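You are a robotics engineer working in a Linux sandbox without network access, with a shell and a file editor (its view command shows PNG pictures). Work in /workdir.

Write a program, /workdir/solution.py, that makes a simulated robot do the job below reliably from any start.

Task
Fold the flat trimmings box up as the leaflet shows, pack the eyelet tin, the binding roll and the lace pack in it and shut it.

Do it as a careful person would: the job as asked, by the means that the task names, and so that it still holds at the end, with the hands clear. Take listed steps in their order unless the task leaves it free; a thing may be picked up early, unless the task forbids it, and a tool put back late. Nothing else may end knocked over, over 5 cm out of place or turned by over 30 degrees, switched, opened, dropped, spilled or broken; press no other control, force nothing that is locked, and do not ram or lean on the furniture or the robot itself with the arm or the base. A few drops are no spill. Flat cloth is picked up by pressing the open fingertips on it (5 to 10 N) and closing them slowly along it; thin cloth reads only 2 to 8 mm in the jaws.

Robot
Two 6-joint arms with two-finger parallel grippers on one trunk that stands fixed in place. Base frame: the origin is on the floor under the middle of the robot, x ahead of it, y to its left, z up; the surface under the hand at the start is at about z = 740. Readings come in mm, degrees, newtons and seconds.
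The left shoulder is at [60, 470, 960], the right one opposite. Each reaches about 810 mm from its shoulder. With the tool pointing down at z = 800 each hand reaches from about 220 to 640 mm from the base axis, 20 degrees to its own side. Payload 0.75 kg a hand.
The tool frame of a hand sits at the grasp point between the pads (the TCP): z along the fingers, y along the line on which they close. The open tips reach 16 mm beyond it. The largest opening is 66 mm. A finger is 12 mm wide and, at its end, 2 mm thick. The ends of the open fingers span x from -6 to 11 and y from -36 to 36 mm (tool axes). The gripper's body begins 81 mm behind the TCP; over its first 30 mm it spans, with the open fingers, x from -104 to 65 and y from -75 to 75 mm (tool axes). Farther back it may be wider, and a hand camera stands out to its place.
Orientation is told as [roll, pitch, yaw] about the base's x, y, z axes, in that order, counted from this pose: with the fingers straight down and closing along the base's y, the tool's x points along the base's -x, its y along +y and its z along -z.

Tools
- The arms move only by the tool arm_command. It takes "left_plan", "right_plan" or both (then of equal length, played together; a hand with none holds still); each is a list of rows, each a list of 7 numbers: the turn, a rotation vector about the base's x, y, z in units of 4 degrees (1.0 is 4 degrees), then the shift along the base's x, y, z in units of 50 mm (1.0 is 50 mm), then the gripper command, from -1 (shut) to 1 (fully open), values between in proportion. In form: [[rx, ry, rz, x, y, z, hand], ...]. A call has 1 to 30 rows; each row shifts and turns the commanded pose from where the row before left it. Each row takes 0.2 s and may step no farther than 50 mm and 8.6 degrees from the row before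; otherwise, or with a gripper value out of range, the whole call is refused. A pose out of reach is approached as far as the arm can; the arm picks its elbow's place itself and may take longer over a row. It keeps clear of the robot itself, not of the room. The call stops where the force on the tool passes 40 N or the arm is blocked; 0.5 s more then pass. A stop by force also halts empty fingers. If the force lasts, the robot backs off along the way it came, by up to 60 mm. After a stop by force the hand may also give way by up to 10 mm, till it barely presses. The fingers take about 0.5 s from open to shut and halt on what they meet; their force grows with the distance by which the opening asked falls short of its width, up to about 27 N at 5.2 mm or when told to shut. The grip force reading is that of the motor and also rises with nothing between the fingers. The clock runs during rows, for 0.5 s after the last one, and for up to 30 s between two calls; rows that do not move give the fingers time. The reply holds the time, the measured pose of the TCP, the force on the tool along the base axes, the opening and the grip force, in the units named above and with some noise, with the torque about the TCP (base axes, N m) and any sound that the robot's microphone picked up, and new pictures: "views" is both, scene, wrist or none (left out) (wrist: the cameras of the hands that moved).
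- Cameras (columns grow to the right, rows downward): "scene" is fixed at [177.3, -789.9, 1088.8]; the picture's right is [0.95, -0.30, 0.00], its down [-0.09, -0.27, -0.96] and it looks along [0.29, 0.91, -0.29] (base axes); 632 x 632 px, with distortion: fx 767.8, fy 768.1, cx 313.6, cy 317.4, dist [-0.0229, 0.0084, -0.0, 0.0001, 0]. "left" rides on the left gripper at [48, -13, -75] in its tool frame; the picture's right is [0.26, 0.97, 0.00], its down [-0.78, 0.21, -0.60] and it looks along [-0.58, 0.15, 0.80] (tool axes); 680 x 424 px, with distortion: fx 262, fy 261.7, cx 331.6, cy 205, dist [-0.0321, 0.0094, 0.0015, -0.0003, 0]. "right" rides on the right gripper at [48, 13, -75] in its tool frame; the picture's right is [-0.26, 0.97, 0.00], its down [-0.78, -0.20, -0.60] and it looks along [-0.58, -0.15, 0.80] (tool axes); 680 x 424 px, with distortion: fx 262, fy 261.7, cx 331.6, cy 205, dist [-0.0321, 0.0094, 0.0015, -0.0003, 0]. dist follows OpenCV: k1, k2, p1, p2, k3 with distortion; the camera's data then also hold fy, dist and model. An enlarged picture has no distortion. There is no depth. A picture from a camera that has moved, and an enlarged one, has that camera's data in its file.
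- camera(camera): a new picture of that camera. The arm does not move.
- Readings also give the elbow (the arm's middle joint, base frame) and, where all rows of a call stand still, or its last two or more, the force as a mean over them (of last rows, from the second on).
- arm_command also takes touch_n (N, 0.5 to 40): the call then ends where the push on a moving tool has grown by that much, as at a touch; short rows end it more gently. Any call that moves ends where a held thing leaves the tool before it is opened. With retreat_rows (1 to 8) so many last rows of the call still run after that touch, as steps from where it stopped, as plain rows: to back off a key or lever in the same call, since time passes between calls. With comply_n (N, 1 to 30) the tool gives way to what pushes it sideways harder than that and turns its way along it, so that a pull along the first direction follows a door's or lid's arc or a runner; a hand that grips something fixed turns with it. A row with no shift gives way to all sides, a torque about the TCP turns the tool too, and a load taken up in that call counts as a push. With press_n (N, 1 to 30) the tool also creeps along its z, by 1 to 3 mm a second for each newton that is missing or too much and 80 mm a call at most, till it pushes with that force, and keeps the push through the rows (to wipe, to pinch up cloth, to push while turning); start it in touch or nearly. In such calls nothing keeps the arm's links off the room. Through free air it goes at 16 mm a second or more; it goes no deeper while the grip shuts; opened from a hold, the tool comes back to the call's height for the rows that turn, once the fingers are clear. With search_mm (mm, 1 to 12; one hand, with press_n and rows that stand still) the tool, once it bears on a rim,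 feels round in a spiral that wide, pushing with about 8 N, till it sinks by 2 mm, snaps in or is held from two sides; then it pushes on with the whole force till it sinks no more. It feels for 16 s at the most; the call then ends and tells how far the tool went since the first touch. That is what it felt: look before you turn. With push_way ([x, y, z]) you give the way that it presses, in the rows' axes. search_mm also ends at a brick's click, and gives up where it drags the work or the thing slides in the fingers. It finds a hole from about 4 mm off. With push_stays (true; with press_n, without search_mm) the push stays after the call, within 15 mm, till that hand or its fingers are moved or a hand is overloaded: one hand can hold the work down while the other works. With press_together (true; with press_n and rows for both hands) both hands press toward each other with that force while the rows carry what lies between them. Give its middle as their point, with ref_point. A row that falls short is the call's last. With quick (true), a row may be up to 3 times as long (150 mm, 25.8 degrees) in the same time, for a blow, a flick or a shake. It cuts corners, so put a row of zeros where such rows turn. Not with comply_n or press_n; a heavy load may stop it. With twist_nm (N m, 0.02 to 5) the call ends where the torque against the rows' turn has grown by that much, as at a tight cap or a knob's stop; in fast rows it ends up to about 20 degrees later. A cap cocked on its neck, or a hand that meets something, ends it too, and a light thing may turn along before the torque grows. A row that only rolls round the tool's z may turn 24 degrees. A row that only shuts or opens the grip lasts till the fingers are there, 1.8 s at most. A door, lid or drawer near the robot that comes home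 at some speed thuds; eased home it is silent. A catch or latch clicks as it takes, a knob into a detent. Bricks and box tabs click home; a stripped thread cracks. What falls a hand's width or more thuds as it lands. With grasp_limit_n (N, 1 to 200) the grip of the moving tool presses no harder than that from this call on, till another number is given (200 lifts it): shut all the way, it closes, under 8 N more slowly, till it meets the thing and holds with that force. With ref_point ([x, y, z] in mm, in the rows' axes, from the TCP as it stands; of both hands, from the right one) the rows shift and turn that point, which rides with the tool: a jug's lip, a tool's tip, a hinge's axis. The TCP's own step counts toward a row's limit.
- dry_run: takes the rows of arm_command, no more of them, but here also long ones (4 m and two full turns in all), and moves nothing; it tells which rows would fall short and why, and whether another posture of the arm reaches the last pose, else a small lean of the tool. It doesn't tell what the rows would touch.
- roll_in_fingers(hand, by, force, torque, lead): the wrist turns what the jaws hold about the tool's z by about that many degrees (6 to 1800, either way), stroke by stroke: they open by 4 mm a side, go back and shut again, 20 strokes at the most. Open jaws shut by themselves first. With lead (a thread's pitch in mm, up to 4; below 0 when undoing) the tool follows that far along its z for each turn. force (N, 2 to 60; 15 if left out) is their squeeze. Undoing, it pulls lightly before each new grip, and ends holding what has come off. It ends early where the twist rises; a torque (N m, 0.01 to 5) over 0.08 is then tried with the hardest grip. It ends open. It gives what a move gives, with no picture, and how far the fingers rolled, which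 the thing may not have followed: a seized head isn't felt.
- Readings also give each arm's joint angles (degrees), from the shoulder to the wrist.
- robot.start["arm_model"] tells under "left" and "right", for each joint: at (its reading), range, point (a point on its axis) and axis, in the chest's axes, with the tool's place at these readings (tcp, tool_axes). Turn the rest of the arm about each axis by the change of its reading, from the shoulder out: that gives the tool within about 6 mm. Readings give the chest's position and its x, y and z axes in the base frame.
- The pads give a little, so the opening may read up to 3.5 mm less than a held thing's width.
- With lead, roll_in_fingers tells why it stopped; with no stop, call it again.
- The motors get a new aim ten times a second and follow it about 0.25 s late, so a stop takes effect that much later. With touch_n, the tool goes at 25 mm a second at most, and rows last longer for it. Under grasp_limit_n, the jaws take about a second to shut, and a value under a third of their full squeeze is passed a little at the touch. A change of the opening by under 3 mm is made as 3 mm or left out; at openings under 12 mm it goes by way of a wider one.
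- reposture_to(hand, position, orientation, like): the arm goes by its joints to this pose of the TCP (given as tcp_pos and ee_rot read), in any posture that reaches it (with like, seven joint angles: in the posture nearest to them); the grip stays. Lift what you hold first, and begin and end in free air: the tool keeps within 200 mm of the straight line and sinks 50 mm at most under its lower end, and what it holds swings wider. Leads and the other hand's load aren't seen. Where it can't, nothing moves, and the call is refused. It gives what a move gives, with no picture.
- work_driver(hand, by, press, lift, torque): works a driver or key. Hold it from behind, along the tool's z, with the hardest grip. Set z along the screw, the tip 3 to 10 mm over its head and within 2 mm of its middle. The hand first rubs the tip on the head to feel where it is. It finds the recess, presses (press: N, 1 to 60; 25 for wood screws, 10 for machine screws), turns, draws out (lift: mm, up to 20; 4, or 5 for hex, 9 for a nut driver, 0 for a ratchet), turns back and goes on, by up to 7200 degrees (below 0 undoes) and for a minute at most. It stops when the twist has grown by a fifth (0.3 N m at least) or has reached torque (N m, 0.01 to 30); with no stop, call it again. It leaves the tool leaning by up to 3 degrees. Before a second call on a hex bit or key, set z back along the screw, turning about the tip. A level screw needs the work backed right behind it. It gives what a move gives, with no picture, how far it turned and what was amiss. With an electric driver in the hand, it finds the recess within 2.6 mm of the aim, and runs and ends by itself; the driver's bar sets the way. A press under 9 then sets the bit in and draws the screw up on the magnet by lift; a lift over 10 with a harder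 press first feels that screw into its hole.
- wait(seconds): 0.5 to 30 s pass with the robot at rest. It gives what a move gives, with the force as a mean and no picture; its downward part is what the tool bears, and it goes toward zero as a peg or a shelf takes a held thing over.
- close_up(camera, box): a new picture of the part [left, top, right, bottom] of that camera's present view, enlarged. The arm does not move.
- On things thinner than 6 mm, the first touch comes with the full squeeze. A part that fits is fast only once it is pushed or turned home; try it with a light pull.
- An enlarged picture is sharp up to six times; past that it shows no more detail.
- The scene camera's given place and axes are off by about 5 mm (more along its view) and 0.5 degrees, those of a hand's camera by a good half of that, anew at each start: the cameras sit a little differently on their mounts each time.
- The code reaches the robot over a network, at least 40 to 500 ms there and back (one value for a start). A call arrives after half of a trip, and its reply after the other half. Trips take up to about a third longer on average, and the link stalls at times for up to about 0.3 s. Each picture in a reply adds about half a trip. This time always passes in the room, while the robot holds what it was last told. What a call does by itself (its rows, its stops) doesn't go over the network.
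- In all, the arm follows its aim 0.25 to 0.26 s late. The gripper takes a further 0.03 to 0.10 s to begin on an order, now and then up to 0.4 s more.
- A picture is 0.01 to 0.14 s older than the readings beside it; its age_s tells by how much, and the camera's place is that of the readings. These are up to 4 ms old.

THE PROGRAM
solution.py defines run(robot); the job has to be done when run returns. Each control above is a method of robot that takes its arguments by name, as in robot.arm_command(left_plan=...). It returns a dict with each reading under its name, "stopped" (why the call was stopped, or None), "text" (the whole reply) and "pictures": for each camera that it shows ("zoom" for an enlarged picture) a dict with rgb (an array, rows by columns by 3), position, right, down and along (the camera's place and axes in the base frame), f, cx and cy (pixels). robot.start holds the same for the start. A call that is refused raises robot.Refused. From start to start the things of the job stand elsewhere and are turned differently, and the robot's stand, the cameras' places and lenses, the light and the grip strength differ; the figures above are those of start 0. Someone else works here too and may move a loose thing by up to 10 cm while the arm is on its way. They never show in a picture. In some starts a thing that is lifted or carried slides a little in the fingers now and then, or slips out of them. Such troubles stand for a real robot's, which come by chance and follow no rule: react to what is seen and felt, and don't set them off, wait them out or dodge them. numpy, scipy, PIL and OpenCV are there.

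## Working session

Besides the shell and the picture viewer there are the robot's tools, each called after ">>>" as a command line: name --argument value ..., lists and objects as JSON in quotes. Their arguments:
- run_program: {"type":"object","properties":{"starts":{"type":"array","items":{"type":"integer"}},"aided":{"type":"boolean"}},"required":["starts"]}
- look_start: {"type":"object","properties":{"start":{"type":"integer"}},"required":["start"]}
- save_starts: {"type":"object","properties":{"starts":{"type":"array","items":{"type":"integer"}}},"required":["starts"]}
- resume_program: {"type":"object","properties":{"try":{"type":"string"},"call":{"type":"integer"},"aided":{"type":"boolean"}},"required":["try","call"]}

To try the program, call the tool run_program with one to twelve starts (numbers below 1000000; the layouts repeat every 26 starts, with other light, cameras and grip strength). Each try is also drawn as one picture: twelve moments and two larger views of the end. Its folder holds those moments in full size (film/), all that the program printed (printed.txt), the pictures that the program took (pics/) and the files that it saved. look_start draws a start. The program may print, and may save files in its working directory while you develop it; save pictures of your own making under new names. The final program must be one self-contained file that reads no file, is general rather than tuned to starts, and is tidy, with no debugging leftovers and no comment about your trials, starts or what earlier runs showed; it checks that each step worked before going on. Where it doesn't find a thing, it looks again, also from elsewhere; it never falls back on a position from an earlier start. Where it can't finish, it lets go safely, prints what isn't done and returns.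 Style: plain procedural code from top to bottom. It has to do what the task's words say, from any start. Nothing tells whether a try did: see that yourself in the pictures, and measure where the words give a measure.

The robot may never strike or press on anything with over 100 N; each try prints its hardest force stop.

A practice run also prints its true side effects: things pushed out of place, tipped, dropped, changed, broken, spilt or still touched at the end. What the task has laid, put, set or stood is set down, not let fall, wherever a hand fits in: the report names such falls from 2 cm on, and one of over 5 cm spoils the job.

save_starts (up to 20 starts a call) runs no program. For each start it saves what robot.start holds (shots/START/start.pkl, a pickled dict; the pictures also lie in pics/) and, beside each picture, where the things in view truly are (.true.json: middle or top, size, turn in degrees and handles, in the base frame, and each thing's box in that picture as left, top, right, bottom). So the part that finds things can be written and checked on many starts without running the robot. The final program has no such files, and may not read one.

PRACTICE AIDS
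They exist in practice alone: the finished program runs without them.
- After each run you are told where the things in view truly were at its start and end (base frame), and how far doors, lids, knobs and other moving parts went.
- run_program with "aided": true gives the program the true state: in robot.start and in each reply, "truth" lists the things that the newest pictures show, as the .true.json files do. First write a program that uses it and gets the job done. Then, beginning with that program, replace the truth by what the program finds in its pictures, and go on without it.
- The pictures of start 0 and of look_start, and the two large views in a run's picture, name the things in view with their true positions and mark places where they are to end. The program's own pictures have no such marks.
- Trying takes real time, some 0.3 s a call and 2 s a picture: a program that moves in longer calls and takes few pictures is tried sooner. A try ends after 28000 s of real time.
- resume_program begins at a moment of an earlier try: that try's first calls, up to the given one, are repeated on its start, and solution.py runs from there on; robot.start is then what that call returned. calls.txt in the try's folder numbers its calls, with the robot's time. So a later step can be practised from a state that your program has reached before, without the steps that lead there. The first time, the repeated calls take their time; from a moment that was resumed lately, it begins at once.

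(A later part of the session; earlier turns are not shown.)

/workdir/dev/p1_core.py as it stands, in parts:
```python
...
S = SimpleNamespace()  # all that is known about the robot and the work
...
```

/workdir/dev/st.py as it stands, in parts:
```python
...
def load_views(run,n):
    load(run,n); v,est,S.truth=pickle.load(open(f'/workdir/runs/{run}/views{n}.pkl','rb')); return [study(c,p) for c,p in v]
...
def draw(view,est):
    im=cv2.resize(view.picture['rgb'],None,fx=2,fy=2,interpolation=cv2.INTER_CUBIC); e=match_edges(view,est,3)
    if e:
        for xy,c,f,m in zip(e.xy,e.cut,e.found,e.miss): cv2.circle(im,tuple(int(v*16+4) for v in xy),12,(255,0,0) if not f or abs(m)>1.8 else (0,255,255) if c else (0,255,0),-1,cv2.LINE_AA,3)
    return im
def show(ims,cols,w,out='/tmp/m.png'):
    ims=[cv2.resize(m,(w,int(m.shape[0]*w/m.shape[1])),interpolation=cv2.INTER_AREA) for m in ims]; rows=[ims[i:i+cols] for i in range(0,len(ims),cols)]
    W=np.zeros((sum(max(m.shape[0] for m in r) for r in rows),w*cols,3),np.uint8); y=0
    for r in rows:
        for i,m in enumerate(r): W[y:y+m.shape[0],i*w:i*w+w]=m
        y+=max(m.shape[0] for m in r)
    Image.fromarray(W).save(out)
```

```bash
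cd /workdir/dev; cat p3_vision.py; cat st.py
```

```text
# ---------------------------------------------------------------- pictures

def picture_axes(picture):
    return np.array([picture["right"], picture["down"], picture["along"]], float)


def tints(rgb):
    """Brightness, warmth (red against blue) and greenness; the last two don't change with shading."""
    image = cv2.GaussianBlur(rgb.astype(np.float32), (0, 0), 0.6) + 4
    red, green, blue = np.log(image).transpose(2, 0, 1)
    return image.mean(2), red - blue, green - (red + blue) / 2


def learn_camera(camera, picture):
    """Notes a camera's lens, its mount and its colour cast, which the pale table shows."""
    light, warmth, green = tints(picture["rgb"])
    bright = light > 0.7 * np.percentile(light, 95)
    pale = bright & (abs(warmth - np.percentile(warmth[bright], 20)) < 0.06)
    lens = SimpleNamespace(picture=picture, light=np.median(light[pale]), warmth=np.median(warmth[pale]), green=np.median(green[pale]))
    if camera in HANDS:
        tcp, R = forward(camera, read_joints(camera))
        lens.offset, lens.axes = (picture["position"] - tcp) @ R, picture_axes(picture) @ R
    S.lens[camera] = lens


def camera_pose(view, est):
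    error = est[view.camera + " camera"]
    if view.camera == "scene":
        return view.picture["position"] + error[:3], picture_axes(view.picture) @ turn(*error[3:])
    tcp, R = forward(view.camera, view.joints + est[view.camera + " joints"])
    lens = S.lens[view.camera]
    return tcp + R @ (lens.offset + error[:3]), lens.axes @ turn(*error[3:]) @ R.T


def project(picture, eye, axes, points):
    q = (points - eye) @ axes.T
    x, y = q[..., 0] / np.maximum(q[..., 2], 1), q[..., 1] / np.maximum(q[..., 2], 1)
    if picture.get("dist") is not None:
        k1, k2, p1, p2 = picture["dist"][:4]
        r = np.minimum(x * x + y * y, 4)
        k = 1 + k1 * r + k2 * r * r
        x, y = x * k + 2 * p1 * x * y + p2 * (r + 2 * x * x), y * k + p1 * (r + 2 * y * y) + 2 * p2 * x * y
    return np.stack([picture["f"] * x + picture["cx"], picture.get("fy", picture["f"]) * y + picture["cy"]], -1)


def sample(image, xy, outside=0):
    xy = np.clip(xy, -9, 9999).astype(np.float32)
    return cv2.remap(image, xy[..., 0], xy[..., 1], cv2.INTER_LINEAR, borderValue=outside)


def disc(size):
    return cv2.getStructuringElement(cv2.MORPH_ELLIPSE, (int(size) // 2 * 2 + 1,) * 2)


def study(camera, picture):
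    """A picture with its maps: card, dark cut edges, and what hides the card (the robot and the things)."""
    lens = S.lens[camera]
    view = SimpleNamespace(camera=camera, picture=picture)
    if camera in HANDS:
        R = picture_axes(picture).T @ lens.axes
        view.joints = inverse(camera, picture["position"] - R @ lens.offset, R)
    view.scale = picture["f"] / norm(picture["position"] - at(0, 0))
    light, warmth, green = tints(picture["rgb"])
    view.light, view.warmth, view.green = light / lens.light, warmth - lens.warmth, green - lens.green
    foreign = (view.green > 0.24) | (view.green < -0.06) | (view.warmth < -0.25)
    dark = (view.light < 0.45) & (cv2.blur(view.warmth, (3, 3)) < 0.22)
    blocked = cv2.morphologyEx((dark | foreign).astype(np.uint8), cv2.MORPH_OPEN, disc(max(4, 4 * view.scale)))
    view.blocked = cv2.dilate(blocked, disc(5)).astype(np.float32)
    view.card = np.clip((view.warmth - 0.05) / 0.3, 0, 1) * (1 - view.blocked)
    ridges = cv2.morphologyEx(np.log(light), cv2.MORPH_BLACKHAT, disc(max(5, 6 * view.scale)))
    view.cuts = np.clip(cv2.GaussianBlur(ridges, (0, 0), max(0.5, 0.8 * view.scale)) / 0.4, 0, None) * (1 - view.blocked)
    view.vote = cv2.resize(2 * view.card - 1 + view.blocked, None, fx=0.5, fy=0.5, interpolation=cv2.INTER_AREA)
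    return view


def full_view(camera):
    return study(camera, call("camera", camera=camera)["pictures"][camera])


def close_view(camera, points, margin=25):
    """An enlarged picture of the part of a camera's view that holds the points."""
    lens = S.lens[camera].picture
    eye, axes = camera_pose(SimpleNamespace(camera=camera, picture=lens, joints=camera in HANDS and read_joints(camera)), S.est)
    xy = project(lens, eye, axes, points)
    pad, size = margin * lens["f"] / norm(points.mean(0) - eye), np.array(lens["rgb"].shape[1::-1])
    low, high = np.clip(xy.min(0) - pad, 0, size - 60), np.clip(xy.max(0) + pad, 60, size)
    return study(camera, call("close_up", camera=camera, box=[int(x) for x in (*low, *high)])["pictures"]["zoom"])


# ---------------------------------------------------------------- fitting the box to pictures

def outward_normals(outline):
    along = np.roll(outline, -1, 0) - outline
    return along[:, ::-1] * [1, -1] / norm(along, axis=1)[:, None]


def rim_samples():
    """Points along the panels' edges, with their panel, their outward normal and whether they lie on a hinge."""
    rows = []
    for index, (name, panel) in enumerate(PANELS.items()):
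        for a, b, n in zip(panel.outline, np.roll(panel.outline, -1, 0), outward_normals(panel.outline)):
            count = int(norm(b - a) / 4)
            for p in a + (b - a) * (np.arange(count)[:, None] + 0.5) / max(count, 1):
                joined = [other for other, x in PANELS.items()
                          if cv2.pointPolygonTest(x.outline.astype(np.float32), tuple(p + 0.6 * n), False) > 0]
                on_tab = name == "inner wall" and p[1] < -159 and 29 < abs(p[0]) < 71
                if joined in ([], [panel.parent]) and not on_tab:
                    rows.append((*p, CARD / 2, *n, 0, index, bool(joined)))
    rows = np.array(rows)
    return SimpleNamespace(point=rows[:, :3], normal=rows[:, 3:6], panel=rows[:, 6].astype(int), hinge=rows[:, 7] > 0)


RIM = rim_samples()
BOUNDS = [(n := outward_normals(panel.outline), (n * panel.outline).sum(1)) for panel in PANELS.values()]


def stacked(est):
    return [np.array(x) for x in zip(*frames(est).values())]


def first_card(placed, eye, points):
    """The part of the way from the eye to each point at which its ray first meets a panel."""
    nearest = np.full(len(points), np.inf)
    for R, t, (normals, limits) in zip(*placed, BOUNDS):
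        start, rays = (eye - t) @ R, (points - eye) @ R
        part = (CARD / 2 - start[2]) / (rays[:, 2] + 1e-9)
        inside = ((start[:2] + part[:, None] * rays[:, :2]) @ normals.T < limits).all(1) & (part > 0)
        nearest = np.where(inside, np.minimum(nearest, part), nearest)
    return nearest


def expected_edges(view, est, names=PANELS):
    """The cut edges and the stretches of outline that a view should show."""
    placed, (eye, axes) = stacked(est), camera_pose(view, est)
    chosen = np.flatnonzero(np.array([name in names and name not in S.hidden for name in PANELS])[RIM.panel])
    R, hinge = placed[0][RIM.panel[chosen]], RIM.hinge[chosen]
    p = np.einsum("nij,nj->ni", R, RIM.point[chosen]) + placed[1][RIM.panel[chosen]]
    normal, face, distance = np.einsum("nij,nj->ni", R, RIM.normal[chosen]), R[:, :, 2], norm(p - eye, axis=1)
    ray, tangent = (p - eye) / distance[:, None], np.cross(normal, face)
    across = np.cross(ray, tangent)
    slant = norm(across, axis=1)
    across /= slant[:, None] + 1e-9
    half = CARD / 2 * np.where(hinge, 1, abs((face * across).sum(1)))[:, None]
    cover = first_card(placed, eye, np.r_[p, p + (half + 2) * across, p - (half + 2) * across]).reshape(3, -1)
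    shown = (cover[0] > 1 - 4 / distance) & (slant > 0.4) & ((p - eye) @ axes[2] > 0.45 * distance)
    facing = np.where(hinge, 0, -(ray * normal).sum(1))
    outline = shown & (facing < 0.35)
    kinds = ((0, shown & (facing >= 0.35)), (1, outline & np.isinf(cover[1])), (-1, outline & np.isinf(cover[2])))
    i = np.concatenate([np.flatnonzero(mask) for _, mask in kinds])
    side = np.concatenate([np.full(mask.sum(), s) for s, mask in kinds])[:, None]
    offset, out = side * half[i] * across[i], np.where(side < 0, -1, 1) * across[i]
    xy, beside, ahead = project(view.picture, eye, axes, p[i] + offset + np.array([0 * out, out, tangent[i]]))
    seen = (sample(view.blocked, xy[None], 1)[0] < 0.01) if len(i) else np.zeros(0, bool)
    return SimpleNamespace(sample=chosen[i][seen], cut=side[seen, 0] == 0, offset=offset[seen], xy=xy[seen],
                           across=(beside - xy)[seen], along=(ahead - xy)[seen])


def responses(view, edges, offsets):
    """How much each edge shows at these distances from where it is expected."""
    line = edges.xy[:, None] + offsets[:, None] * edges.across[:, None]
    step = edges.across[:, None] * max(1.2 / view.scale, offsets[1] - offsets[0])
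    total = 0
    for shift in (-2, 0, 2):
        xy = line + shift * edges.along[:, None]
        drop = (sample(view.card, xy - step) - sample(view.card, xy + step)) * (sample(view.blocked, xy + step, 1) < 0.01)
        total = total + np.where(edges.cut[:, None], sample(view.cuts, xy), drop) / 3
    return total


def match_edges(view, est, reach, names=PANELS):
    """Pairs the expected edges with the strongest ones found within reach of them."""
    edges = expected_edges(view, est, names)
    if not len(edges.xy):
        return None
    offsets = np.linspace(-reach - 1, reach + 1, 61)
    strength = responses(view, edges, offsets)
    peak = offsets[(np.minimum(strength, 1 + strength / 10) * np.exp(-0.5 * (offsets / reach) ** 2)).argmax(1)]
    near = strength * (abs(offsets - peak[:, None]) < max(2, 2 / view.scale, reach / 12))
    weight = np.maximum(near - near.max(1, keepdims=True) / 2, 0) + 1e-9
    edges.miss = weight @ offsets / weight.sum(1)
    edges.found = near.max(1) > 0.33
    edges.target = edges.xy + edges.miss[:, None] * edges.across
    square = edges.along[:, ::-1] * [1, -1]
    edges.gauge = square / (square * edges.across).sum(1)[:, None]
    return edges


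def misses(views, matches, est):
    R, t = stacked(est)
    points = np.einsum("nij,nj->ni", R[RIM.panel], RIM.point) + t[RIM.panel]
    return np.concatenate([((project(view.picture, *camera_pose(view, est), points[e.sample] + e.offset) - e.target) * e.gauge).sum(1)[e.found]
                           for view, e in zip(views, matches) if e] + [np.zeros(0)])


def refine(views, est, spread, reaches, more=lambda est: np.zeros(0)):
    """Moves the estimates named in spread, which tells how far each may be off, till the edges fit and more is small."""
    prior = np.concatenate([est[key] for key in spread])
    sigma = np.concatenate([np.broadcast_to(s, est[key].shape) for key, s in spread.items()]).astype(float)
    cuts = np.cumsum([len(est[key]) for key in spread])[:-1]

    def unpack(x):
        return {**est, **dict(zip(spread, np.split(x, cuts)))}

    def residuals(x):
        return np.r_[more(unpack(x)), misses(views, matches, unpack(x))]

    x, sure = prior.copy(), len(more(est))
    for reach in reaches:
        matches = [match_edges(view, unpack(x), reach) for view in views]
        miss = residuals(x)
        slopes = np.array([(residuals(x + d) - miss) / 0.05 for d in 0.05 * np.eye(len(x))]).T
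        width, step = max(0.7, reach / 5), np.zeros(len(x))
        for _ in range(6):
            weight = 1 / (1 + ((miss + slopes @ step) / width) ** 2) / (3 * width) ** 2
            weight[:sure] = 1
            step = -np.linalg.solve(slopes.T * weight @ slopes + np.diag(sigma**-2), slopes.T @ (weight * miss) + (x - prior) / sigma**2)
        x = x + step
    return unpack(x)


def agreement(views, est, names=PANELS):
    """The share of the named panels' expected edges that show where they should, and how many are expected."""
    good = [e.found & (abs(e.miss) < 1.8) for view in views if (e := match_edges(view, est, 3, names))]
    good = np.concatenate(good + [np.zeros(0)])
    return good.sum() / (len(good) + 3), len(good)


def overlap(views, est):
    """The area of card, less that of anything else, under the box as estimated."""
    placed, total = frames(est), 0
    corners = [np.c_[np.tile(panel.outline, (2, 1)), np.repeat([0, CARD], len(panel.outline))] @ placed[name][0].T + placed[name][1]
               for name, panel in PANELS.items()]
    for view in views:
        mask = np.zeros(view.vote.shape, np.uint8)
        xy = np.clip(project(view.picture, *camera_pose(view, est), np.concatenate(corners)), -3000, 3000)
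        for polygon in np.split(((xy - 0.5) * 8).astype(np.int32), np.cumsum([len(c) for c in corners])[:-1]):
            cv2.fillConvexPoly(mask, cv2.convexHull(polygon), 1, shift=4)
        total += view.vote[mask > 0].sum() * (2 / view.scale) ** 2
    return total


def beyond(name):
    """A panel and all that hang on it."""
    return [name] + [x for child in FOLDS if PANELS[child].parent == name for x in beyond(child)]


def likeliest(views, trials, name):
    """That one of the trial estimates whose named panel, with all that hang on it, the pictures show best."""
    def likeness(trial):
        total = overlap(views, trial) / 25
        for view in views:
            edges = expected_edges(view, trial, beyond(name))
            if len(edges.xy):
                total += (np.minimum(responses(view, edges, np.array([-1.0, 0, 1])).max(1), 0.8) - 0.3).sum()
        return total

    return max(trials, key=likeness)


def folded(est, angles):
    return {**est, **{name: np.array([float(a)]) for name, a in angles.items()}}


def slide_box(views, est, steps=(32, 16, 8, 4)):
    """Shifts and turns the estimated box onto the card in the pictures."""
    best = overlap(views, est)
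    for step in steps:
        for _ in range(8):
            trials = [{**est, "box": est["box"] + step * np.array(d)}
                      for d in ((1, 0, 0), (-1, 0, 0), (0, 1, 0), (0, -1, 0), (0, 0, 0.35), (0, 0, -0.35))]
            scores = [overlap(views, trial) for trial in trials]
            if max(scores) <= best:
                break
            best, est = max(scores), trials[int(np.argmax(scores))]
    return est


def table_map(view, layer, x, y, z=TABLE, outside=0):
    """A layer of a view as it lies on a level grid."""
    grid = np.stack(np.broadcast_arrays(x[None, :], y[:, None], z), -1)
    eye, axes = camera_pose(view, S.est)
    return np.where((grid - eye) @ axes[2] > 0.45 * norm(grid - eye, axis=2),
                    sample(layer, project(view.picture, eye, axes, grid), outside), outside).astype(np.float32)


def search_blank(views):
    """Where on the table the flat blank matches the card in the pictures best."""
    cell, size = 6, 50
    x, y = np.arange(-150, 950, cell), np.arange(-700, 700, cell)
    votes = sum(table_map(view, 2 * view.card - 1 + view.blocked, x, y) * (3 if view.camera == "scene" else 1) for view in views)
    best = (-np.inf,)
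    for yaw in range(-180, 180, 4):
        stamp = np.zeros((2 * size + 1,) * 2, np.float32)
        for panel in PANELS.values():
            cv2.fillConvexPoly(stamp, np.round(panel.outline @ rz(yaw)[:2, :2].T / cell + size).astype(np.int32), 1)
        _, score, _, (i, j) = cv2.minMaxLoc(cv2.matchTemplate(votes, stamp / stamp.sum(), cv2.TM_CCORR))
        best = max(best, (score, x[i + size], y[j + size], yaw))
    return np.array(best[1:], float)


TIP_CORNERS = np.array([(8.3, 33.5, 16), (8.3, -33.5, 16)])


def own_picture(h, est, points):
    """Where points of a hand show in its own camera."""
    lens, error = S.lens[h], est[h + " camera"]
    return project(lens.picture, lens.offset + error[:3], lens.axes @ turn(*error[3:]), points)


def find_tip_corners(h, views):
    """The pixels of the open fingertips' corners, which stay dark in all of a hand's pictures."""
    light = np.percentile([view.light for view in views if view.camera == h], 75, axis=0).astype(np.float32)
    dark = (np.argwhere(cv2.resize(light, None, fx=4, fy=4, interpolation=cv2.INTER_CUBIC) < 0.4)[:, ::-1] - 1.5) / 4
    corners = []
    for corner in TIP_CORNERS:
        here, past = own_picture(h, S.est, np.array([corner, corner + [1, -np.sign(corner[1]), 0]]))
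        near = dark[norm(dark - here, axis=1) < 35]
        corners.append(near[(near @ (past - here)).argmax()])
    return np.array(corners)


CALIBRATION = {**{h + " joints": 3 for h in HANDS}, **{h + " camera": [3, 3, 3, 0.35, 0.35, 0.35] for h in HANDS},
               "scene camera": [6, 6, 6, 0.5, 0.5, 0.5], "box": 50}


def fit_box(views, est, folds, guesses=()):
    """Fits the box's place and its free folds; the named folds may stand at any angle, or as in one of the guesses."""
    if guesses:
        est = likeliest(views, [est] + [folded(est, guess) for guess in guesses], "floor")
    for rough in (True, False):
        for name in folds:
            angles = range(-48 if "ear" in name else 0, 115, 8 if rough else 4)
            est = likeliest(views, [est] + [folded(est, {name: a}) for a in angles], name)
        if rough:
            est = slide_box(views, est)
        spread = {name: 8 if name in folds else 4 for name in FOLDS if name not in S.fixed}
        est = refine(views, est, {"box": [10, 10, 4], **spread}, (10, 6, 4) if rough else (4, 3, 3))
    return est
import sys
exec(''.join(open(f).read()+'\n' for f in ('p1_core.py','p2_box.py','p3_vision.py','p4_look.py','p5_fold.py','p6_pack.py','p7_run.py','p9_dev.py')))
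from PIL import Image
def note(*a): print(*[plain(x) for x in a])
def load(run,n):
    S.hidden=set()
    vars(S).update(pickle.load(open(f'/workdir/runs/{run}/state{n}.pkl','rb')))
def load_views(run,n):
    load(run,n); v,est,S.truth=pickle.load(open(f'/workdir/runs/{run}/views{n}.pkl','rb')); return [study(c,p) for c,p in v]
def parts(h,p,R,gap=0,other=None):
    q,mine=joints_for(h,p,R),balls(h,p,R,gap); x,_,z=(mine[8:,:3]-mine[8:,3:]).T
    return np.array([65-q[1],q[4]-17,120-q[4],166-abs(q[5]),166-abs(q[3]),z.min()-TABLE-20,np.maximum(x-TRUNK[0],z-TRUNK[1]).min(),99 if other is None else (apart(mine,other)-8)/2])
def draw(view,est):
    im=cv2.resize(view.picture['rgb'],None,fx=2,fy=2,interpolation=cv2.INTER_CUBIC); e=match_edges(view,est,3)
    if e:
        for xy,c,f,m in zip(e.xy,e.cut,e.found,e.miss): cv2.circle(im,tuple(int(v*16+4) for v in xy),12,(255,0,0) if not f or abs(m)>1.8 else (0,255,255) if c else (0,255,0),-1,cv2.LINE_AA,3)
    return im
def show(ims,cols,w,out='/tmp/m.png'):
    ims=[cv2.resize(m,(w,int(m.shape[0]*w/m.shape[1])),interpolation=cv2.INTER_AREA) for m in ims]; rows=[ims[i:i+cols] for i in range(0,len(ims),cols)]
    W=np.zeros((sum(max(m.shape[0] for m in r) for r in rows),w*cols,3),np.uint8); y=0
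    for r in rows:
        for i,m in enumerate(r): W[y:y+m.shape[0],i*w:i*w+w]=m
        y+=max(m.shape[0] for m in r)
    Image.fromarray(W).save(out)
```

```bash
cd /workdir/runs; ls -d 09*; ls 094_start2 | tr '\n' ' '; echo; sed -n '/^6[3-9][0-9] /p' 094_start2/log.txt | head -40; sed -n '636,700p' 094_start2/calls.txt | cut -c1-200
```

```text
090_start14
091_start14
092_start14
093_start2
094_start0
094_start1
094_start10
094_start12
094_start13
094_start14
094_start2
094_start3
094_start4
094_start7
094_start8
094_start9
calls.txt film film.png force.txt log.txt pics printed.txt solution.py state126.pkl state141.pkl state156.pkl state192.pkl state218.pkl state247.pkl state264.pkl state291.pkl state319.pkl state334.pkl state373.pkl state387.pkl state402.pkl state433.pkl state447.pkl state45.pkl state478.pkl state494.pkl state522.pkl state538.pkl state552.pkl state564.pkl state590.pkl state614.pkl state640.pkl state662.pkl state68.pkl state688.pkl state710.pkl state734.pkl state757.pkl state781.pkl state80.pkl state93.pkl views126.pkl views141.pkl views156.pkl views192.pkl views218.pkl views247.pkl views264.pkl views291.pkl views319.pkl views334.pkl views373.pkl views387.pkl views402.pkl views433.pkl views447.pkl views478.pkl views494.pkl views522.pkl views538.pkl views552.pkl views564.pkl views590.pkl views614.pkl views640.pkl views662.pkl views68.pkl views688.pkl views710.pkl views734.pkl views757.pkl views781.pkl views80.pkl views93.pkl 
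635 set binding roll 51.1 [-0.7 0.3 0.8]
640 see agree 0.86 [430. 35.8 151.5] [-0. 3.8 0.5] l=4/-1 fl=54/58
640 == shut the lid
662 see agree 0.90 [431.2 38.1 152.2] [0.2 3.1 1.2] bw=91 l=66 nbe=85/90 fbe=82/90
688 doubts (flap)
688 see agree 0.93 [428.5 31.5 152.7] [-0.5 3.5 0.7] bw=54 l=51 fl=23
688 == shut the lid
699 STOP stopped in row 1 (right hand): the force on the tool passed its limit at 40 N (the readings are from after the stop); the commanded pose is now the measured one ()
699 TROUBLE stopped in row 1 (right hand): the force on the tool passed its limit at 40 N (the readings are from after the stop); the commanded pose is now the measured one
636 1284.1 s arm_command
637 1290.3 s arm_command
638 1290.6 s close_up
639 1291.0 s close_up
640 1291.4 s close_up
641 1298.8 s arm_command
642 1300.0 s arm_command
643 1302.0 s arm_command
644 1305.8 s arm_command
645 1307.5 s arm_command
646 1311.3 s arm_command
647 1312.3 s arm_command
648 1314.5 s arm_command
649 1315.5 s arm_command
650 1317.1 s arm_command
651 1318.0 s arm_command
652 1319.2 s arm_command
653 1320.2 s arm_command
654 1321.4 s arm_command
655 1322.5 s arm_command
656 1323.5 s arm_command
657 1324.5 s arm_command
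658 1327.5 s arm_command
659 1334.3 s arm_command
660 1336.5 s arm_command
661 1336.7 s close_up
662 1337.1 s close_up
663 1344.6 s arm_command
664 1349.2 s arm_command
665 1350.8 s arm_command
666 1351.8 s arm_command
667 1352.9 s arm_command
668 1353.9 s arm_command
669 1354.8 s arm_command
670 1356.0 s arm_command
671 1357.0 s arm_command
672 1358.2 s arm_command
673 1359.4 s arm_command
674 1360.5 s arm_command
675 1362.1 s arm_command
676 1363.8 s arm_command
677 1365.5 s arm_command
678 1368.7 s arm_command
679 1369.7 s arm_command
680 1370.7 s arm_command
681 1373.1 s arm_command
682 1376.8 s wait
683 1380.7 s arm_command
684 1384.7 s arm_command
685 1387.9 s arm_command
686 1388.2 s close_up
687 1388.6 s close_up
688 1389.1 s close_up
689 1398.6 s arm_command
690 1399.6 s arm_command
691 1401.5 s arm_command
692 1404.7 s arm_command
693 1406.5 s arm_command
694 1408.5 s arm_command
695 1409.4 s arm_command
696 1411.4 s arm_command
697 1412.4 s arm_command
698 1414.0 s arm_command
699 1415.2 s arm_command
700 1417.9 s arm_command
```

```bash
cd /workdir/dev; cat > /tmp/a.py <<'E'
exec(open('st.py').read())
ims=[]
for run,ns in (('094_start2',(662,688)),):
    for n in ns:
        vs=load_views(run,n)
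        print(n,{k:S.est[k] for k in ('box','back wall','lid','flap','near wing','far wing')}, S.mirror)
        print({k:(v.get('now')) for k,v in S.truth.items() if 'now' in v})
        ims+= [draw(v,S.est) for v in vs]
show(ims,3,560)
E
python3 /tmp/a.py; for s in 1 10 8; do echo; grep -A14 'shut the lid' ../runs/094_start$s/log.txt | head -16 | cut -c1-200; done
```

```text
662 {'box': array([431.2,  38.1, 152.2]), 'back wall': array([91.3]), 'lid': array([66.2]), 'flap': array([52.5]), 'near wing': array([96.8]), 'far wing': array([95.8])} -1
{'flat trimmings box back wall': 90.6, 'flat trimmings box lid': 67.4, 'flat trimmings box left back ear': 90.0, 'flat trimmings box right back ear': 90.0, 'flat trimmings box left lid wing': 95.1, 'flat trimmings box right lid wing': 96.6, 'flat trimmings box lid flap': 51.7, 'flat trimmings box left side': 88.7, 'flat trimmings box right side': 88.8, 'flat trimmings box front wall': 89.3, 'flat trimmings box right front ear': 89.5, 'flat trimmings box inner wall': 95.1, 'flat trimmings box wall top': 83.9, 'flat trimmings box left front ear': 89.5, 'top supply drawers supply drawer': 0.0}
688 {'box': array([428.5,  31.5, 152.7]), 'back wall': array([53.6]), 'lid': array([51.2]), 'flap': array([23.]), 'near wing': array([94.7]), 'far wing': array([96.])} -1
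{'flat trimmings box back wall': 52.2, 'flat trimmings box lid': 53.3, 'flat trimmings box left back ear': 86.0, 'flat trimmings box right back ear': 86.0, 'flat trimmings box left lid wing': 95.1, 'flat trimmings box right lid wing': 96.5, 'flat trimmings box lid flap': 21.5, 'flat trimmings box left side': 88.9, 'flat trimmings box right side': 88.9, 'flat trimmings box front wall': 89.3, 'flat trimmings box right front ear': 89.5, 'flat trimmings box inner wall': 94.9, 'flat trimmings box wall top': 84.1, 'flat trimmings box left front ear': 89.5, 'top supply drawers supply drawer': 0.0}

724 == shut the lid
749 see agree 0.75 [431.5 36.9 -209.4] [0.5 0.9 0.6] bw=90 l=68 fl=53 nbe=83/90 fbe=81/90
776 doubts (lid)
776 see agree 0.73 [429.6 28.7 -208.9] [0.6 -0.3 0.1] bw=62/52 l=39/53 fl=54/27
776 == shut the lid
791 STOP stopped in row 2 (right hand): the force on the tool passed its limit at 40 N (the readings are from after the stop); the commanded pose is now the measured one ()
791 TROUBLE stopped in row 2 (right hand): the force on the tool passed its limit at 40 N (the readings are from after the stop); the commanded pose is now the measured one
802 doubts (lid)
802 see agree 0.82 [434.5 34.9 -208.4] [0.5 -0.1 0.6] bw=59/52 l=43/53 fl=38/27 nwg=84
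802 == shut the lid
816 STOP stopped in row 2 (right hand): the force on the tool passed its limit at 40 N (the readings are from after the stop); the commanded pose is now the measured one ()
816 TROUBLE stopped in row 2 (right hand): the force on the tool passed its limit at 40 N (the readings are from after the stop); the commanded pose is now the measured one
827 doubts (lid)
827 see agree 0.81 [439.7 41. -207.4] [-0.3 0. 0.6] bw=59/52 l=42/53 fl=38/27
827 == shut the lid
841 STOP stopped in row 2 (right hand): the force on the tool passed its limit at 40 N (the readings are from after the stop); the commanded pose is now the measured one ()

803 == shut the lid
825 doubts (near back ear)
825 see agree 0.86 [428.9 38.4 -209.9] [2.9 1.4 0.1] bw=92 l=66 ns=92 nbe=104/90 fbe=83/90
852 doubts (flap)
852 see agree 0.87 [426.6 31.3 -208.7] [3.6 0.3 0.3] bw=54 l=53 fl=20 ns=88
852 == shut the lid
863 STOP stopped in row 1 (right hand): the force on the tool passed its limit at 40 N (the readings are from after the stop); the commanded pose is now the measured one ()
863 TROUBLE stopped in row 1 (right hand): the force on the tool passed its limit at 40 N (the readings are from after the stop); the commanded pose is now the measured one
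874 see agree 0.86 [434.6 39.7 -207.6] [3.6 0.7 0.4] nbe=101/88
874 == shut the lid
887 STOP stopped in row 1 (right hand): the force on the tool passed its limit at 40 N (the readings are from after the stop); the commanded pose is now the measured one ()
887 TROUBLE stopped in row 1 (right hand): the force on the tool passed its limit at 40 N (the readings are from after the stop); the commanded pose is now the measured one
898 see agree 0.84 [443.3 46. -205. ] [3.3 1. 0. ] nbe=98/88
898 == shut the lid
910 STOP stopped in row 1 (right hand): the force on the tool passed its limit at 40 N (the readings are from after the stop); the commanded pose is now the measured one ()
910 TROUBLE stopped in row 1 (right hand): the force on the tool passed its limit at 40 N (the readings are from after the stop); the commanded pose is now the measured one

763 == shut the lid
786 see agree 0.88 [435.9 35.4 -209.9] [-0.1 -0.6 0.1] bw=92 l=68 fbe=82/90
804 STOP stopped in row 1 (left hand): the force on the tool passed its limit at 40 N (the readings are from after the stop); the commanded pose is now the measured one ()
804 TROUBLE stopped in row 1 (left hand): the force on the tool passed its limit at 40 N (the readings are from after the stop); the commanded pose is now the measured one
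815 see agree 0.90 [443.9 35.2 -210. ] [0.9 -0.8 0. ] bw=52 l=46 fl=68
815 == shut the lid
839 see agree 0.90 [441. 32.3 -207.7] [-0. -0.7 0.3] bw=92 l=73 fl=58 ns=92 fbe=83/90 fwg=100/95
866 see agree 0.80 [442. 32.9 -207.7] [-0. -0.1 0.3] l=100/96 fl=87 fbe=83/89 fwg=99/95
866 flush 2250.9
```

View /tmp/m.png

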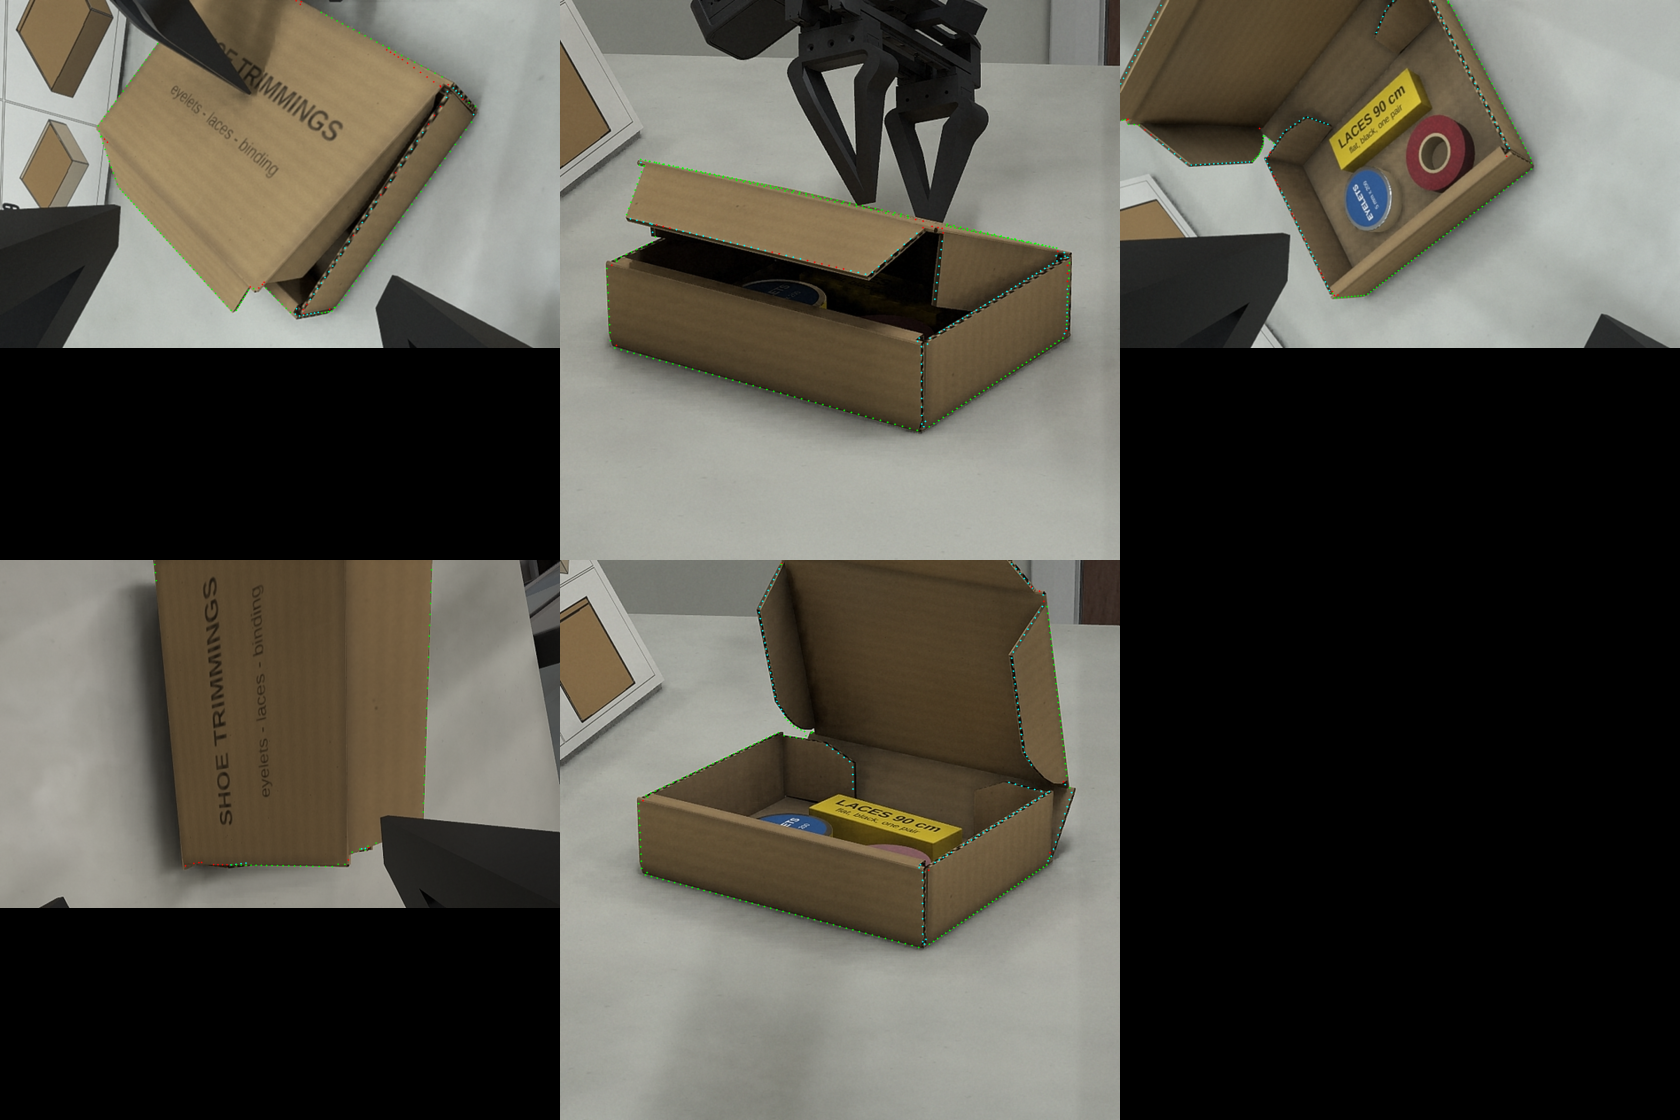

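```bash
cd /workdir/runs; for s in 0 1 2 3 4 7 8 9 10 12 13 14; do echo "-- $s"; awk '/== lock the front wall/{f=1} f' 094_start$s/log.txt | grep -m1 -A3 ' lift ' | cut -c1-150 | grep -v '=='; done; grep -h ' bent ' 094_start0/log.txt 094_start2/log.txt
```

```text
-- 0
378 lift right 20 1 table 1.4 level 1.2 edge 1.0 behind 9.5
379 gap -5.2 0.0
384 see agree 0.92 [397.3 -23.3 23.9] [-0.7 2.7 -0.1] wt=11 iw=-4/0
-- 1
403 lift left 20 1 table 0.8 level 0.7 edge 0.4 behind 8.7
404 gap -1.2 6.4
409 see agree 0.92 [403.1 21.6 -204.2] [0.1 -0.4 0.8] wt=10 iw=-3/4
-- 2
328 lift left 20 1 table 1.5 level 0.9 edge -1.1 behind 10.4
329 gap -0.0 6.9
334 see agree 0.87 [399.3 20.8 155.7] [-0.7 2.8 0.7] wt=12
-- 3
326 lift right 20 1 table 1.8 level 1.2 edge 1.8 behind 10.8
327 gap -0.7 7.7
332 see agree 0.84 [397.1 -19.8 23.6] [3.1 1.2 -0.4] wt=10
-- 4
347 lift left 20 1 table 0.7 level 0.5 edge 0.8 behind 10.5
348 gap -0.7 8.9
353 see agree 0.87 [403.1 21.4 -204.7] [9.1 2.4 0.3] wt=14/2 iw=0/16
-- 7
349 lift right 20 1 table 2.2 level 0.6 edge -0.1 behind 10.6
350 gap -1.1 3.6
355 see agree 0.79 [398.8 -21.6 24.4] [1.8 2.4 0.4] wt=12/6 iw=-1/8
-- 8
424 lift left 20 1 table 1.6 level 2.1 edge 3.1 behind 9.9
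425 gap -5.8 0.0
430 see agree 0.79 [394.3 23.9 -204. ] [0.3 -1.1 0. ] wt=10
-- 9
366 lift left 20 1 table 1.1 level 1.6 edge 2.4 behind 12.6
367 gap -5.7 0.1
372 see agree 0.92 [396.3 16. -204.2] [-7.7 -5. -0.2] wt=12/4 iw=-0/12 nfe=83/87
-- 10
466 lift left 20 1 table 0.3 level 1.3 edge 1.1 behind 9.5
467 gap -1.4 2.3
472 see agree 0.85 [399.7 26.3 -204.9] [3.7 1.3 0.1] wt=12
-- 12
314 lift right 20 1 table 0.4 level 1.3 edge 0.2 behind 10.2
315 gap -1.5 8.3
320 see agree 0.81 [398.8 -22.1 24.4] [-4.2 -4.1 0.4] wt=12/3 iw=-1/13
-- 13
355 lift right 20 1 table 0.8 level 1.5 edge 3.1 behind 8.6
356 gap -5.0 0.1
361 see agree 0.88 [398.1 -22.8 23.7] [4.1 1.2 0.7] wt=10 iw=-2/2
-- 14
378 lift right 20 1 table 1.2 level 1.7 edge 0.6 behind 9.5
379 gap -0.9 6.3
384 see agree 0.79 [397.8 -20.9 23.8] [1.8 1.1 -0.2] wt=12/2 iw=-0/13
174 bent far side 3.4 7.9 138.9
235 bent near side 2.7 4.2 144.3
492 bent near wing 4.6 4.6 165.5
539 bent far wing 4.0 4.0 165.2
579 bent flap 2.0 2.0 114.7
117 bent far side 3.4 6.4 137.5
184 bent near side 4.3 13.3 143.5
425 bent near wing 4.7 4.7 164.1
470 bent far wing 2.5 2.5 162.1
514 bent flap 3.1 3.1 114.3
```

```bash
cd /workdir/dev; cat x1.py; echo ------; cat x2.py; ls; cat ../runs/094_start14/printed.txt | head -20
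```

```text
def lift_edge(h, hinge, e, t, along, flip, width, tilt):
    inset = INSET
    gap = min(width + inset + 7, 65)
    def about(c, lean, span, asked=None):
        R = grip(e, lean, t, along, flip)
        return between(c, R, -e, span), R, asked
    def log(tag):
        r = S.reply; R = pose(h)[1]; call("camera", camera="scene")
        f = lambda p: np.array([(p - hinge) @ e, (p - hinge) @ t, p[2] - TABLE - 6 * abs(R[2, 0])])
        note(tag, 'in', f(finger(h, -e)), 'out', f(finger(h, e)), 'gap', r[h + '_finger_gap'], 'gf', r[h + '_gripper_force'],
             'F', np.round(np.array(r[h + '_wrist_force']) @ np.array([e, t, UP]).T), 'ang', true_est()[NAME][0], true_est()['box'])
    c = hinge - inset * e + (CARD + 6 * sin(along)) * UP
    high = c + (gap * sin(7) - CARD) * UP
    travel(h, *about(high + 22 * UP, 7, gap, gap))
    move(h, about(high + 5 * UP, 7, gap), step=5)
    settle(h)
    move(h, about(high, 7, gap), pushing(-10 * UP), STAY, STAY, step=3)
    table = finger(h, e)[2]
    move(h, about(c, 2.6, gap), about(c, -2, gap), pushing(-P * UP), STAY, swivel=2.5)
    c = finger(h, -e)
    level = -2 + np.degrees((finger(h, e)[2] - table) / gap)
    move(h, about(c, level, gap), STAY, swivel=2.5); log('level')
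    move(h, *[about(c + 0.6 * max(0, d - 7) * e, level + 0.04 * d, gap - min(d, 7 + 0.6 * (d - 7)), gap - d) for d in (3.5, 7, 10.5)],
         STAY, STAY); log('closed')
    move(h, pushing(-P * UP - A * e), fingers(width - 2), STAY, STAY, grasp_limit_n=G); log('shut')
    c, behind = finger(h, -e), np.clip(opening(h) - width, 0, 15)
    for lean in np.linspace(0, -tilt, 10)[1:]:
        move(h, about(c, lean, behind * cos(lean) + np.sqrt(width**2 - (behind * sin(lean)) ** 2)), swivel=3); log('t%d' % -lean)
        if opening(h) < width - 10:
            break
    c, gap = finger(h, -e), opening(h) + 8
    move(h, about(c, lean, gap, gap), pushing(ZERO), about(c + 15 * swing(-e, 50), lean, gap), grasp_limit_n=200); log('up')
NAME = 'far side'
def fold_sides():
    start_crease('far side', 25, [lid_hand()])
    h = lid_hand(); move(h, (pose(h)[0] + 40 * UP,)); call('camera', camera='scene'); note(true_est()[NAME][0], true_est()['box'])
------
def trace(h, *a):
    r = call("close_up", camera="scene", box=ZOOM); cv2.imwrite(f"z{S.calls}_{a[0]:.0f}.png", r["pictures"]["zoom"]["rgb"][..., ::-1])
    e = true_est(); o = OTHER[h]
    note(h[0], *a, 'tip', in_box(pose(h)[0]), 'err', in_box(pose(h)[0]) - in_box(S.goal[h][0]), 'holder', in_box(pose(o)[0]), np.round(np.array(S.reply[o + '_wrist_force']) @ box_axes(S.est['box'])),
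         ' '.join('%s=%.0f' % (short(n), e[n][0]) for n in NAMES), e['box'])
def fold_ears():
    global NAMES
    NAMES = ['near side', 'near back ear']
    fold_ear(NEAR, 1); see('near back ear')
allsteps.py
build.sh
c1.py
c2.py
c3.py
e1.py
e10.py
e11.py
e12.py
e13.py
e14.py
e15.py
e16.py
e17.py
e18.py
e19.py
e2.py
e20.py
e21.py
e22.py
e23.py
e24.py
e25.py
e26.py
e27.py
e28.py
e29.py
e3.py
e30.py
e31.py
e32.py
e33.py
e34.py
e35.py
e36.py
e37.py
e38.py
e39.py
e4.py
e40.py
e41.py
e42.py
e43.py
e44.py
e45.py
e46.py
e47.py
e48.py
e49.py
e5.py
e50.py
e51.py
e52.py
e53.py
e54.py
e55.py
e6.py
e7.py
e8.py
e9.py
fake.py
fit0.py
kin0.py
lg.sh
lib0.py
lib1.py
lib2.py
lib3.py
lib4.py
lib5.py
lv.py
mont.py
off.py
p1_core.py
p2_box.py
p3_vision.py
p4_look.py
p5_fold.py
p6_pack.py
p7_run.py
p9_dev.py
ped.py
scan.py
scan2.py
scan3.py
st.py
steps.py
t1.py
t10.py
t11.py
t12.py
t13.py
t14.py
t15.py
t16.py
t17.py
t18.py
t2.py
t3.py
t4.py
t5.py
t6.py
t7.py
t8.py
t9.py
top.py
vis0.py
x1.py
x2.py
Stopped: could not lock the front wall. Not done: the front wall, the lid's flaps, the back wall, packing, shutting.
```

```bash
cd /workdir/runs; grep -l 'wt=.*iw=.*(\|pinch' */log.txt | tail -20 | tr '\n' ' '; for r in 088_start* 092_start14; do echo "-- $r"; grep ' fw=' $r/log.txt | cut -c1-170 | head -34; done
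```

```text
045_start15/log.txt 048_start15/log.txt 054_start15/log.txt 064_start15/log.txt 071_start15/log.txt 072_start15/log.txt 078_start15/log.txt 079_start15/log.txt 087_start15/log.txt 088_start15/log.txt -- 088_start15
397 r [-1 1 0] [ 2 -170 4] err [ 2 -11 1] g 0.0 fw=0 wt=7 iw=3 [429 -35 30]
399 r [-1 2 1] [ 0 -159 11] err [0 -7 -3] g 0.0 fw=2 wt=10 iw=6 [429 -35 30]
401 r [-2 4 2] [ 1 -157 19] err [ 1 -15 -3] g 0.0 fw=3 wt=14 iw=10 [429 -34 30]
403 r [-3 5 0] [ 3 -139 41] err [3 -8 4] g 0.0 fw=6 wt=41 iw=19 [429 -34 30]
405 r [-3 4 1] [ 0 -117 46] err [0 2 -1] g 0.0 fw=18 wt=55 iw=17 [429 -34 30]
407 r [-2 3 1] [ 0 -95 60] [ 0 -99 56] err [0 10 1] g 5.6 fw=42 wt=59 iw=15 [429 -34 30]
409 r [-1 2 1] [ 0 -81 66] [ 0 -88 61] err [0 8 0] g 8.8 fw=59 wt=51 iw=13 [429 -34 30]
411 r [-1 2 0] [-1 -69 68] [ 0 -84 56] err [0 6 1] g 19.8 fw=69 wt=52 iw=12 [429 -34 30]
413 r [-1 1 -1] [ 0 -57 69] [ 0 -81 51] err [0 5 3] g 29.7 fw=79 wt=49 iw=11 [429 -34 30]
415 r [0 1 -1] [ 0 -48 58] [ 0 -80 35] err [0 5 0] g 39.5 fw=78 wt=72 iw=15 [429 -34 30]
417 r [0 0 0] [-1 -43 48] [-1 -84 19] err [-1 3 -1] g 49.1 fw=82 wt=87 iw=16 [429 -34 30]
419 r [0 0 0] [-1 -42 46] [-1 -80 19] err [-1 0 -2] g 46.3 fw=84 wt=88 iw=15 [429 -34 30]
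421 r [0 1 0] [ 0 -37 46] [ 0 -75 20] err [0 -2 0] g 46.2 fw=86 wt=87 iw=14 [429 -34 30]
423 r [0 0 0] [ 3 -34 40] [ 3 -72 18] err [3 2 2] g 44.4 fw=90 wt=92 iw=14 [429 -34 30]
425 r [0 0 -2] [ 2 -36 34] [ 3 -75 15] err [3 2 4] g 44.0 fw=90 wt=98 iw=19 [429 -34 30]
427 r [0 0 -4] [ 3 -35 30] [ 4 -77 17] err [4 4 5] g 43.9 fw=90 wt=98 iw=24 [429 -34 30]
429 r [0 0 -4] [ 2 -39 21] [ 1 -80 13] err [1 3 0] g 41.6 fw=90 wt=98 iw=42 [429 -34 30]
431 r [0 -1 -2] [-1 -41 13] [-1 -82 9] err [-1 2 -4] g 41.5 fw=90 wt=98 iw=51 [429 -34 30]
433 r [1 -1 -1] [-3 -40 9] [-2 -82 9] err [-2 4 -3] g 41.6 fw=90 wt=98 iw=51 [429 -34 30]
435 r [1 -2 0] [-2 -40 10] [-2 -82 10] err [-2 4 -3] g 41.9 fw=89 wt=97 iw=51 [429 -34 30]
448 see agree 0.85 [421.9 -21.1 31.3] [-0.1 3.9 0.3] fw=88 wt=66/76 iw=92/103 nfe=79/90
454 r [0 0 1] [ 0 -47 46] [ 0 -86 18] err [0 0 -2] g 47.7 fw=90 wt=77 iw=102 [422 -25 31]
456 r [0 0 1] [ 1 -40 48] [ 1 -79 21] err [1 1 0] g 47.7 fw=90 wt=77 iw=102 [422 -25 31]
458 r [0 0 0] [ 1 -34 48] [ 1 -73 20] err [1 0 1] g 47.9 fw=90 wt=78 iw=101 [422 -25 31]
460 r [0 0 1] [-1 -34 36] [-1 -73 14] err [-1 1 -2] g 44.8 fw=90 wt=78 iw=101 [422 -25 31]
462 r [0 0 1] [ 1 -37 30] [ 1 -78 11] err [1 0 -1] g 44.8 fw=90 wt=78 iw=101 [422 -25 31]
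464 r [0 0 2] [ 1 -39 25] [ 0 -81 12] err [0 0 0] g 44.8 fw=90 wt=78 iw=101 [422 -25 31]
466 r [0 0 1] [ 1 -42 21] [ 1 -83 14] err [1 0 1] g 41.8 fw=90 wt=78 iw=101 [422 -25 31]
468 r [0 0 1] [ 1 -42 17] [ 1 -84 13] err [1 1 0] g 41.8 fw=90 wt=78 iw=101 [422 -25 31]
470 r [0 0 1] [ 0 -45 12] [ 0 -87 12] err [0 -1 0] g 41.8 fw=90 wt=78 iw=101 [422 -25 31]
472 r [0 0 2] [ 0 -44 12] [ 0 -86 12] err [0 0 -1] g 41.8 fw=90 wt=78 iw=101 [422 -25 31]
475 r pinch 0 [ 1 -62 9] [ 1 -71 9] err [1 -1 0] g 8.4 fw=90 wt=79 iw=101 [422 -25 31]
478 r regrip 0 [-2 -62 20] [-2 -71 20] err [-3 0 -2] g 8.9 fw=90 wt=80 iw=101 [422 -25 31]
480 r dragged 2 [-2 -62 6] [-2 -71 6] err [-3 0 -3] g 8.9 fw=90 wt=85 iw=95 [422 -24 31]
-- 092_start14
```

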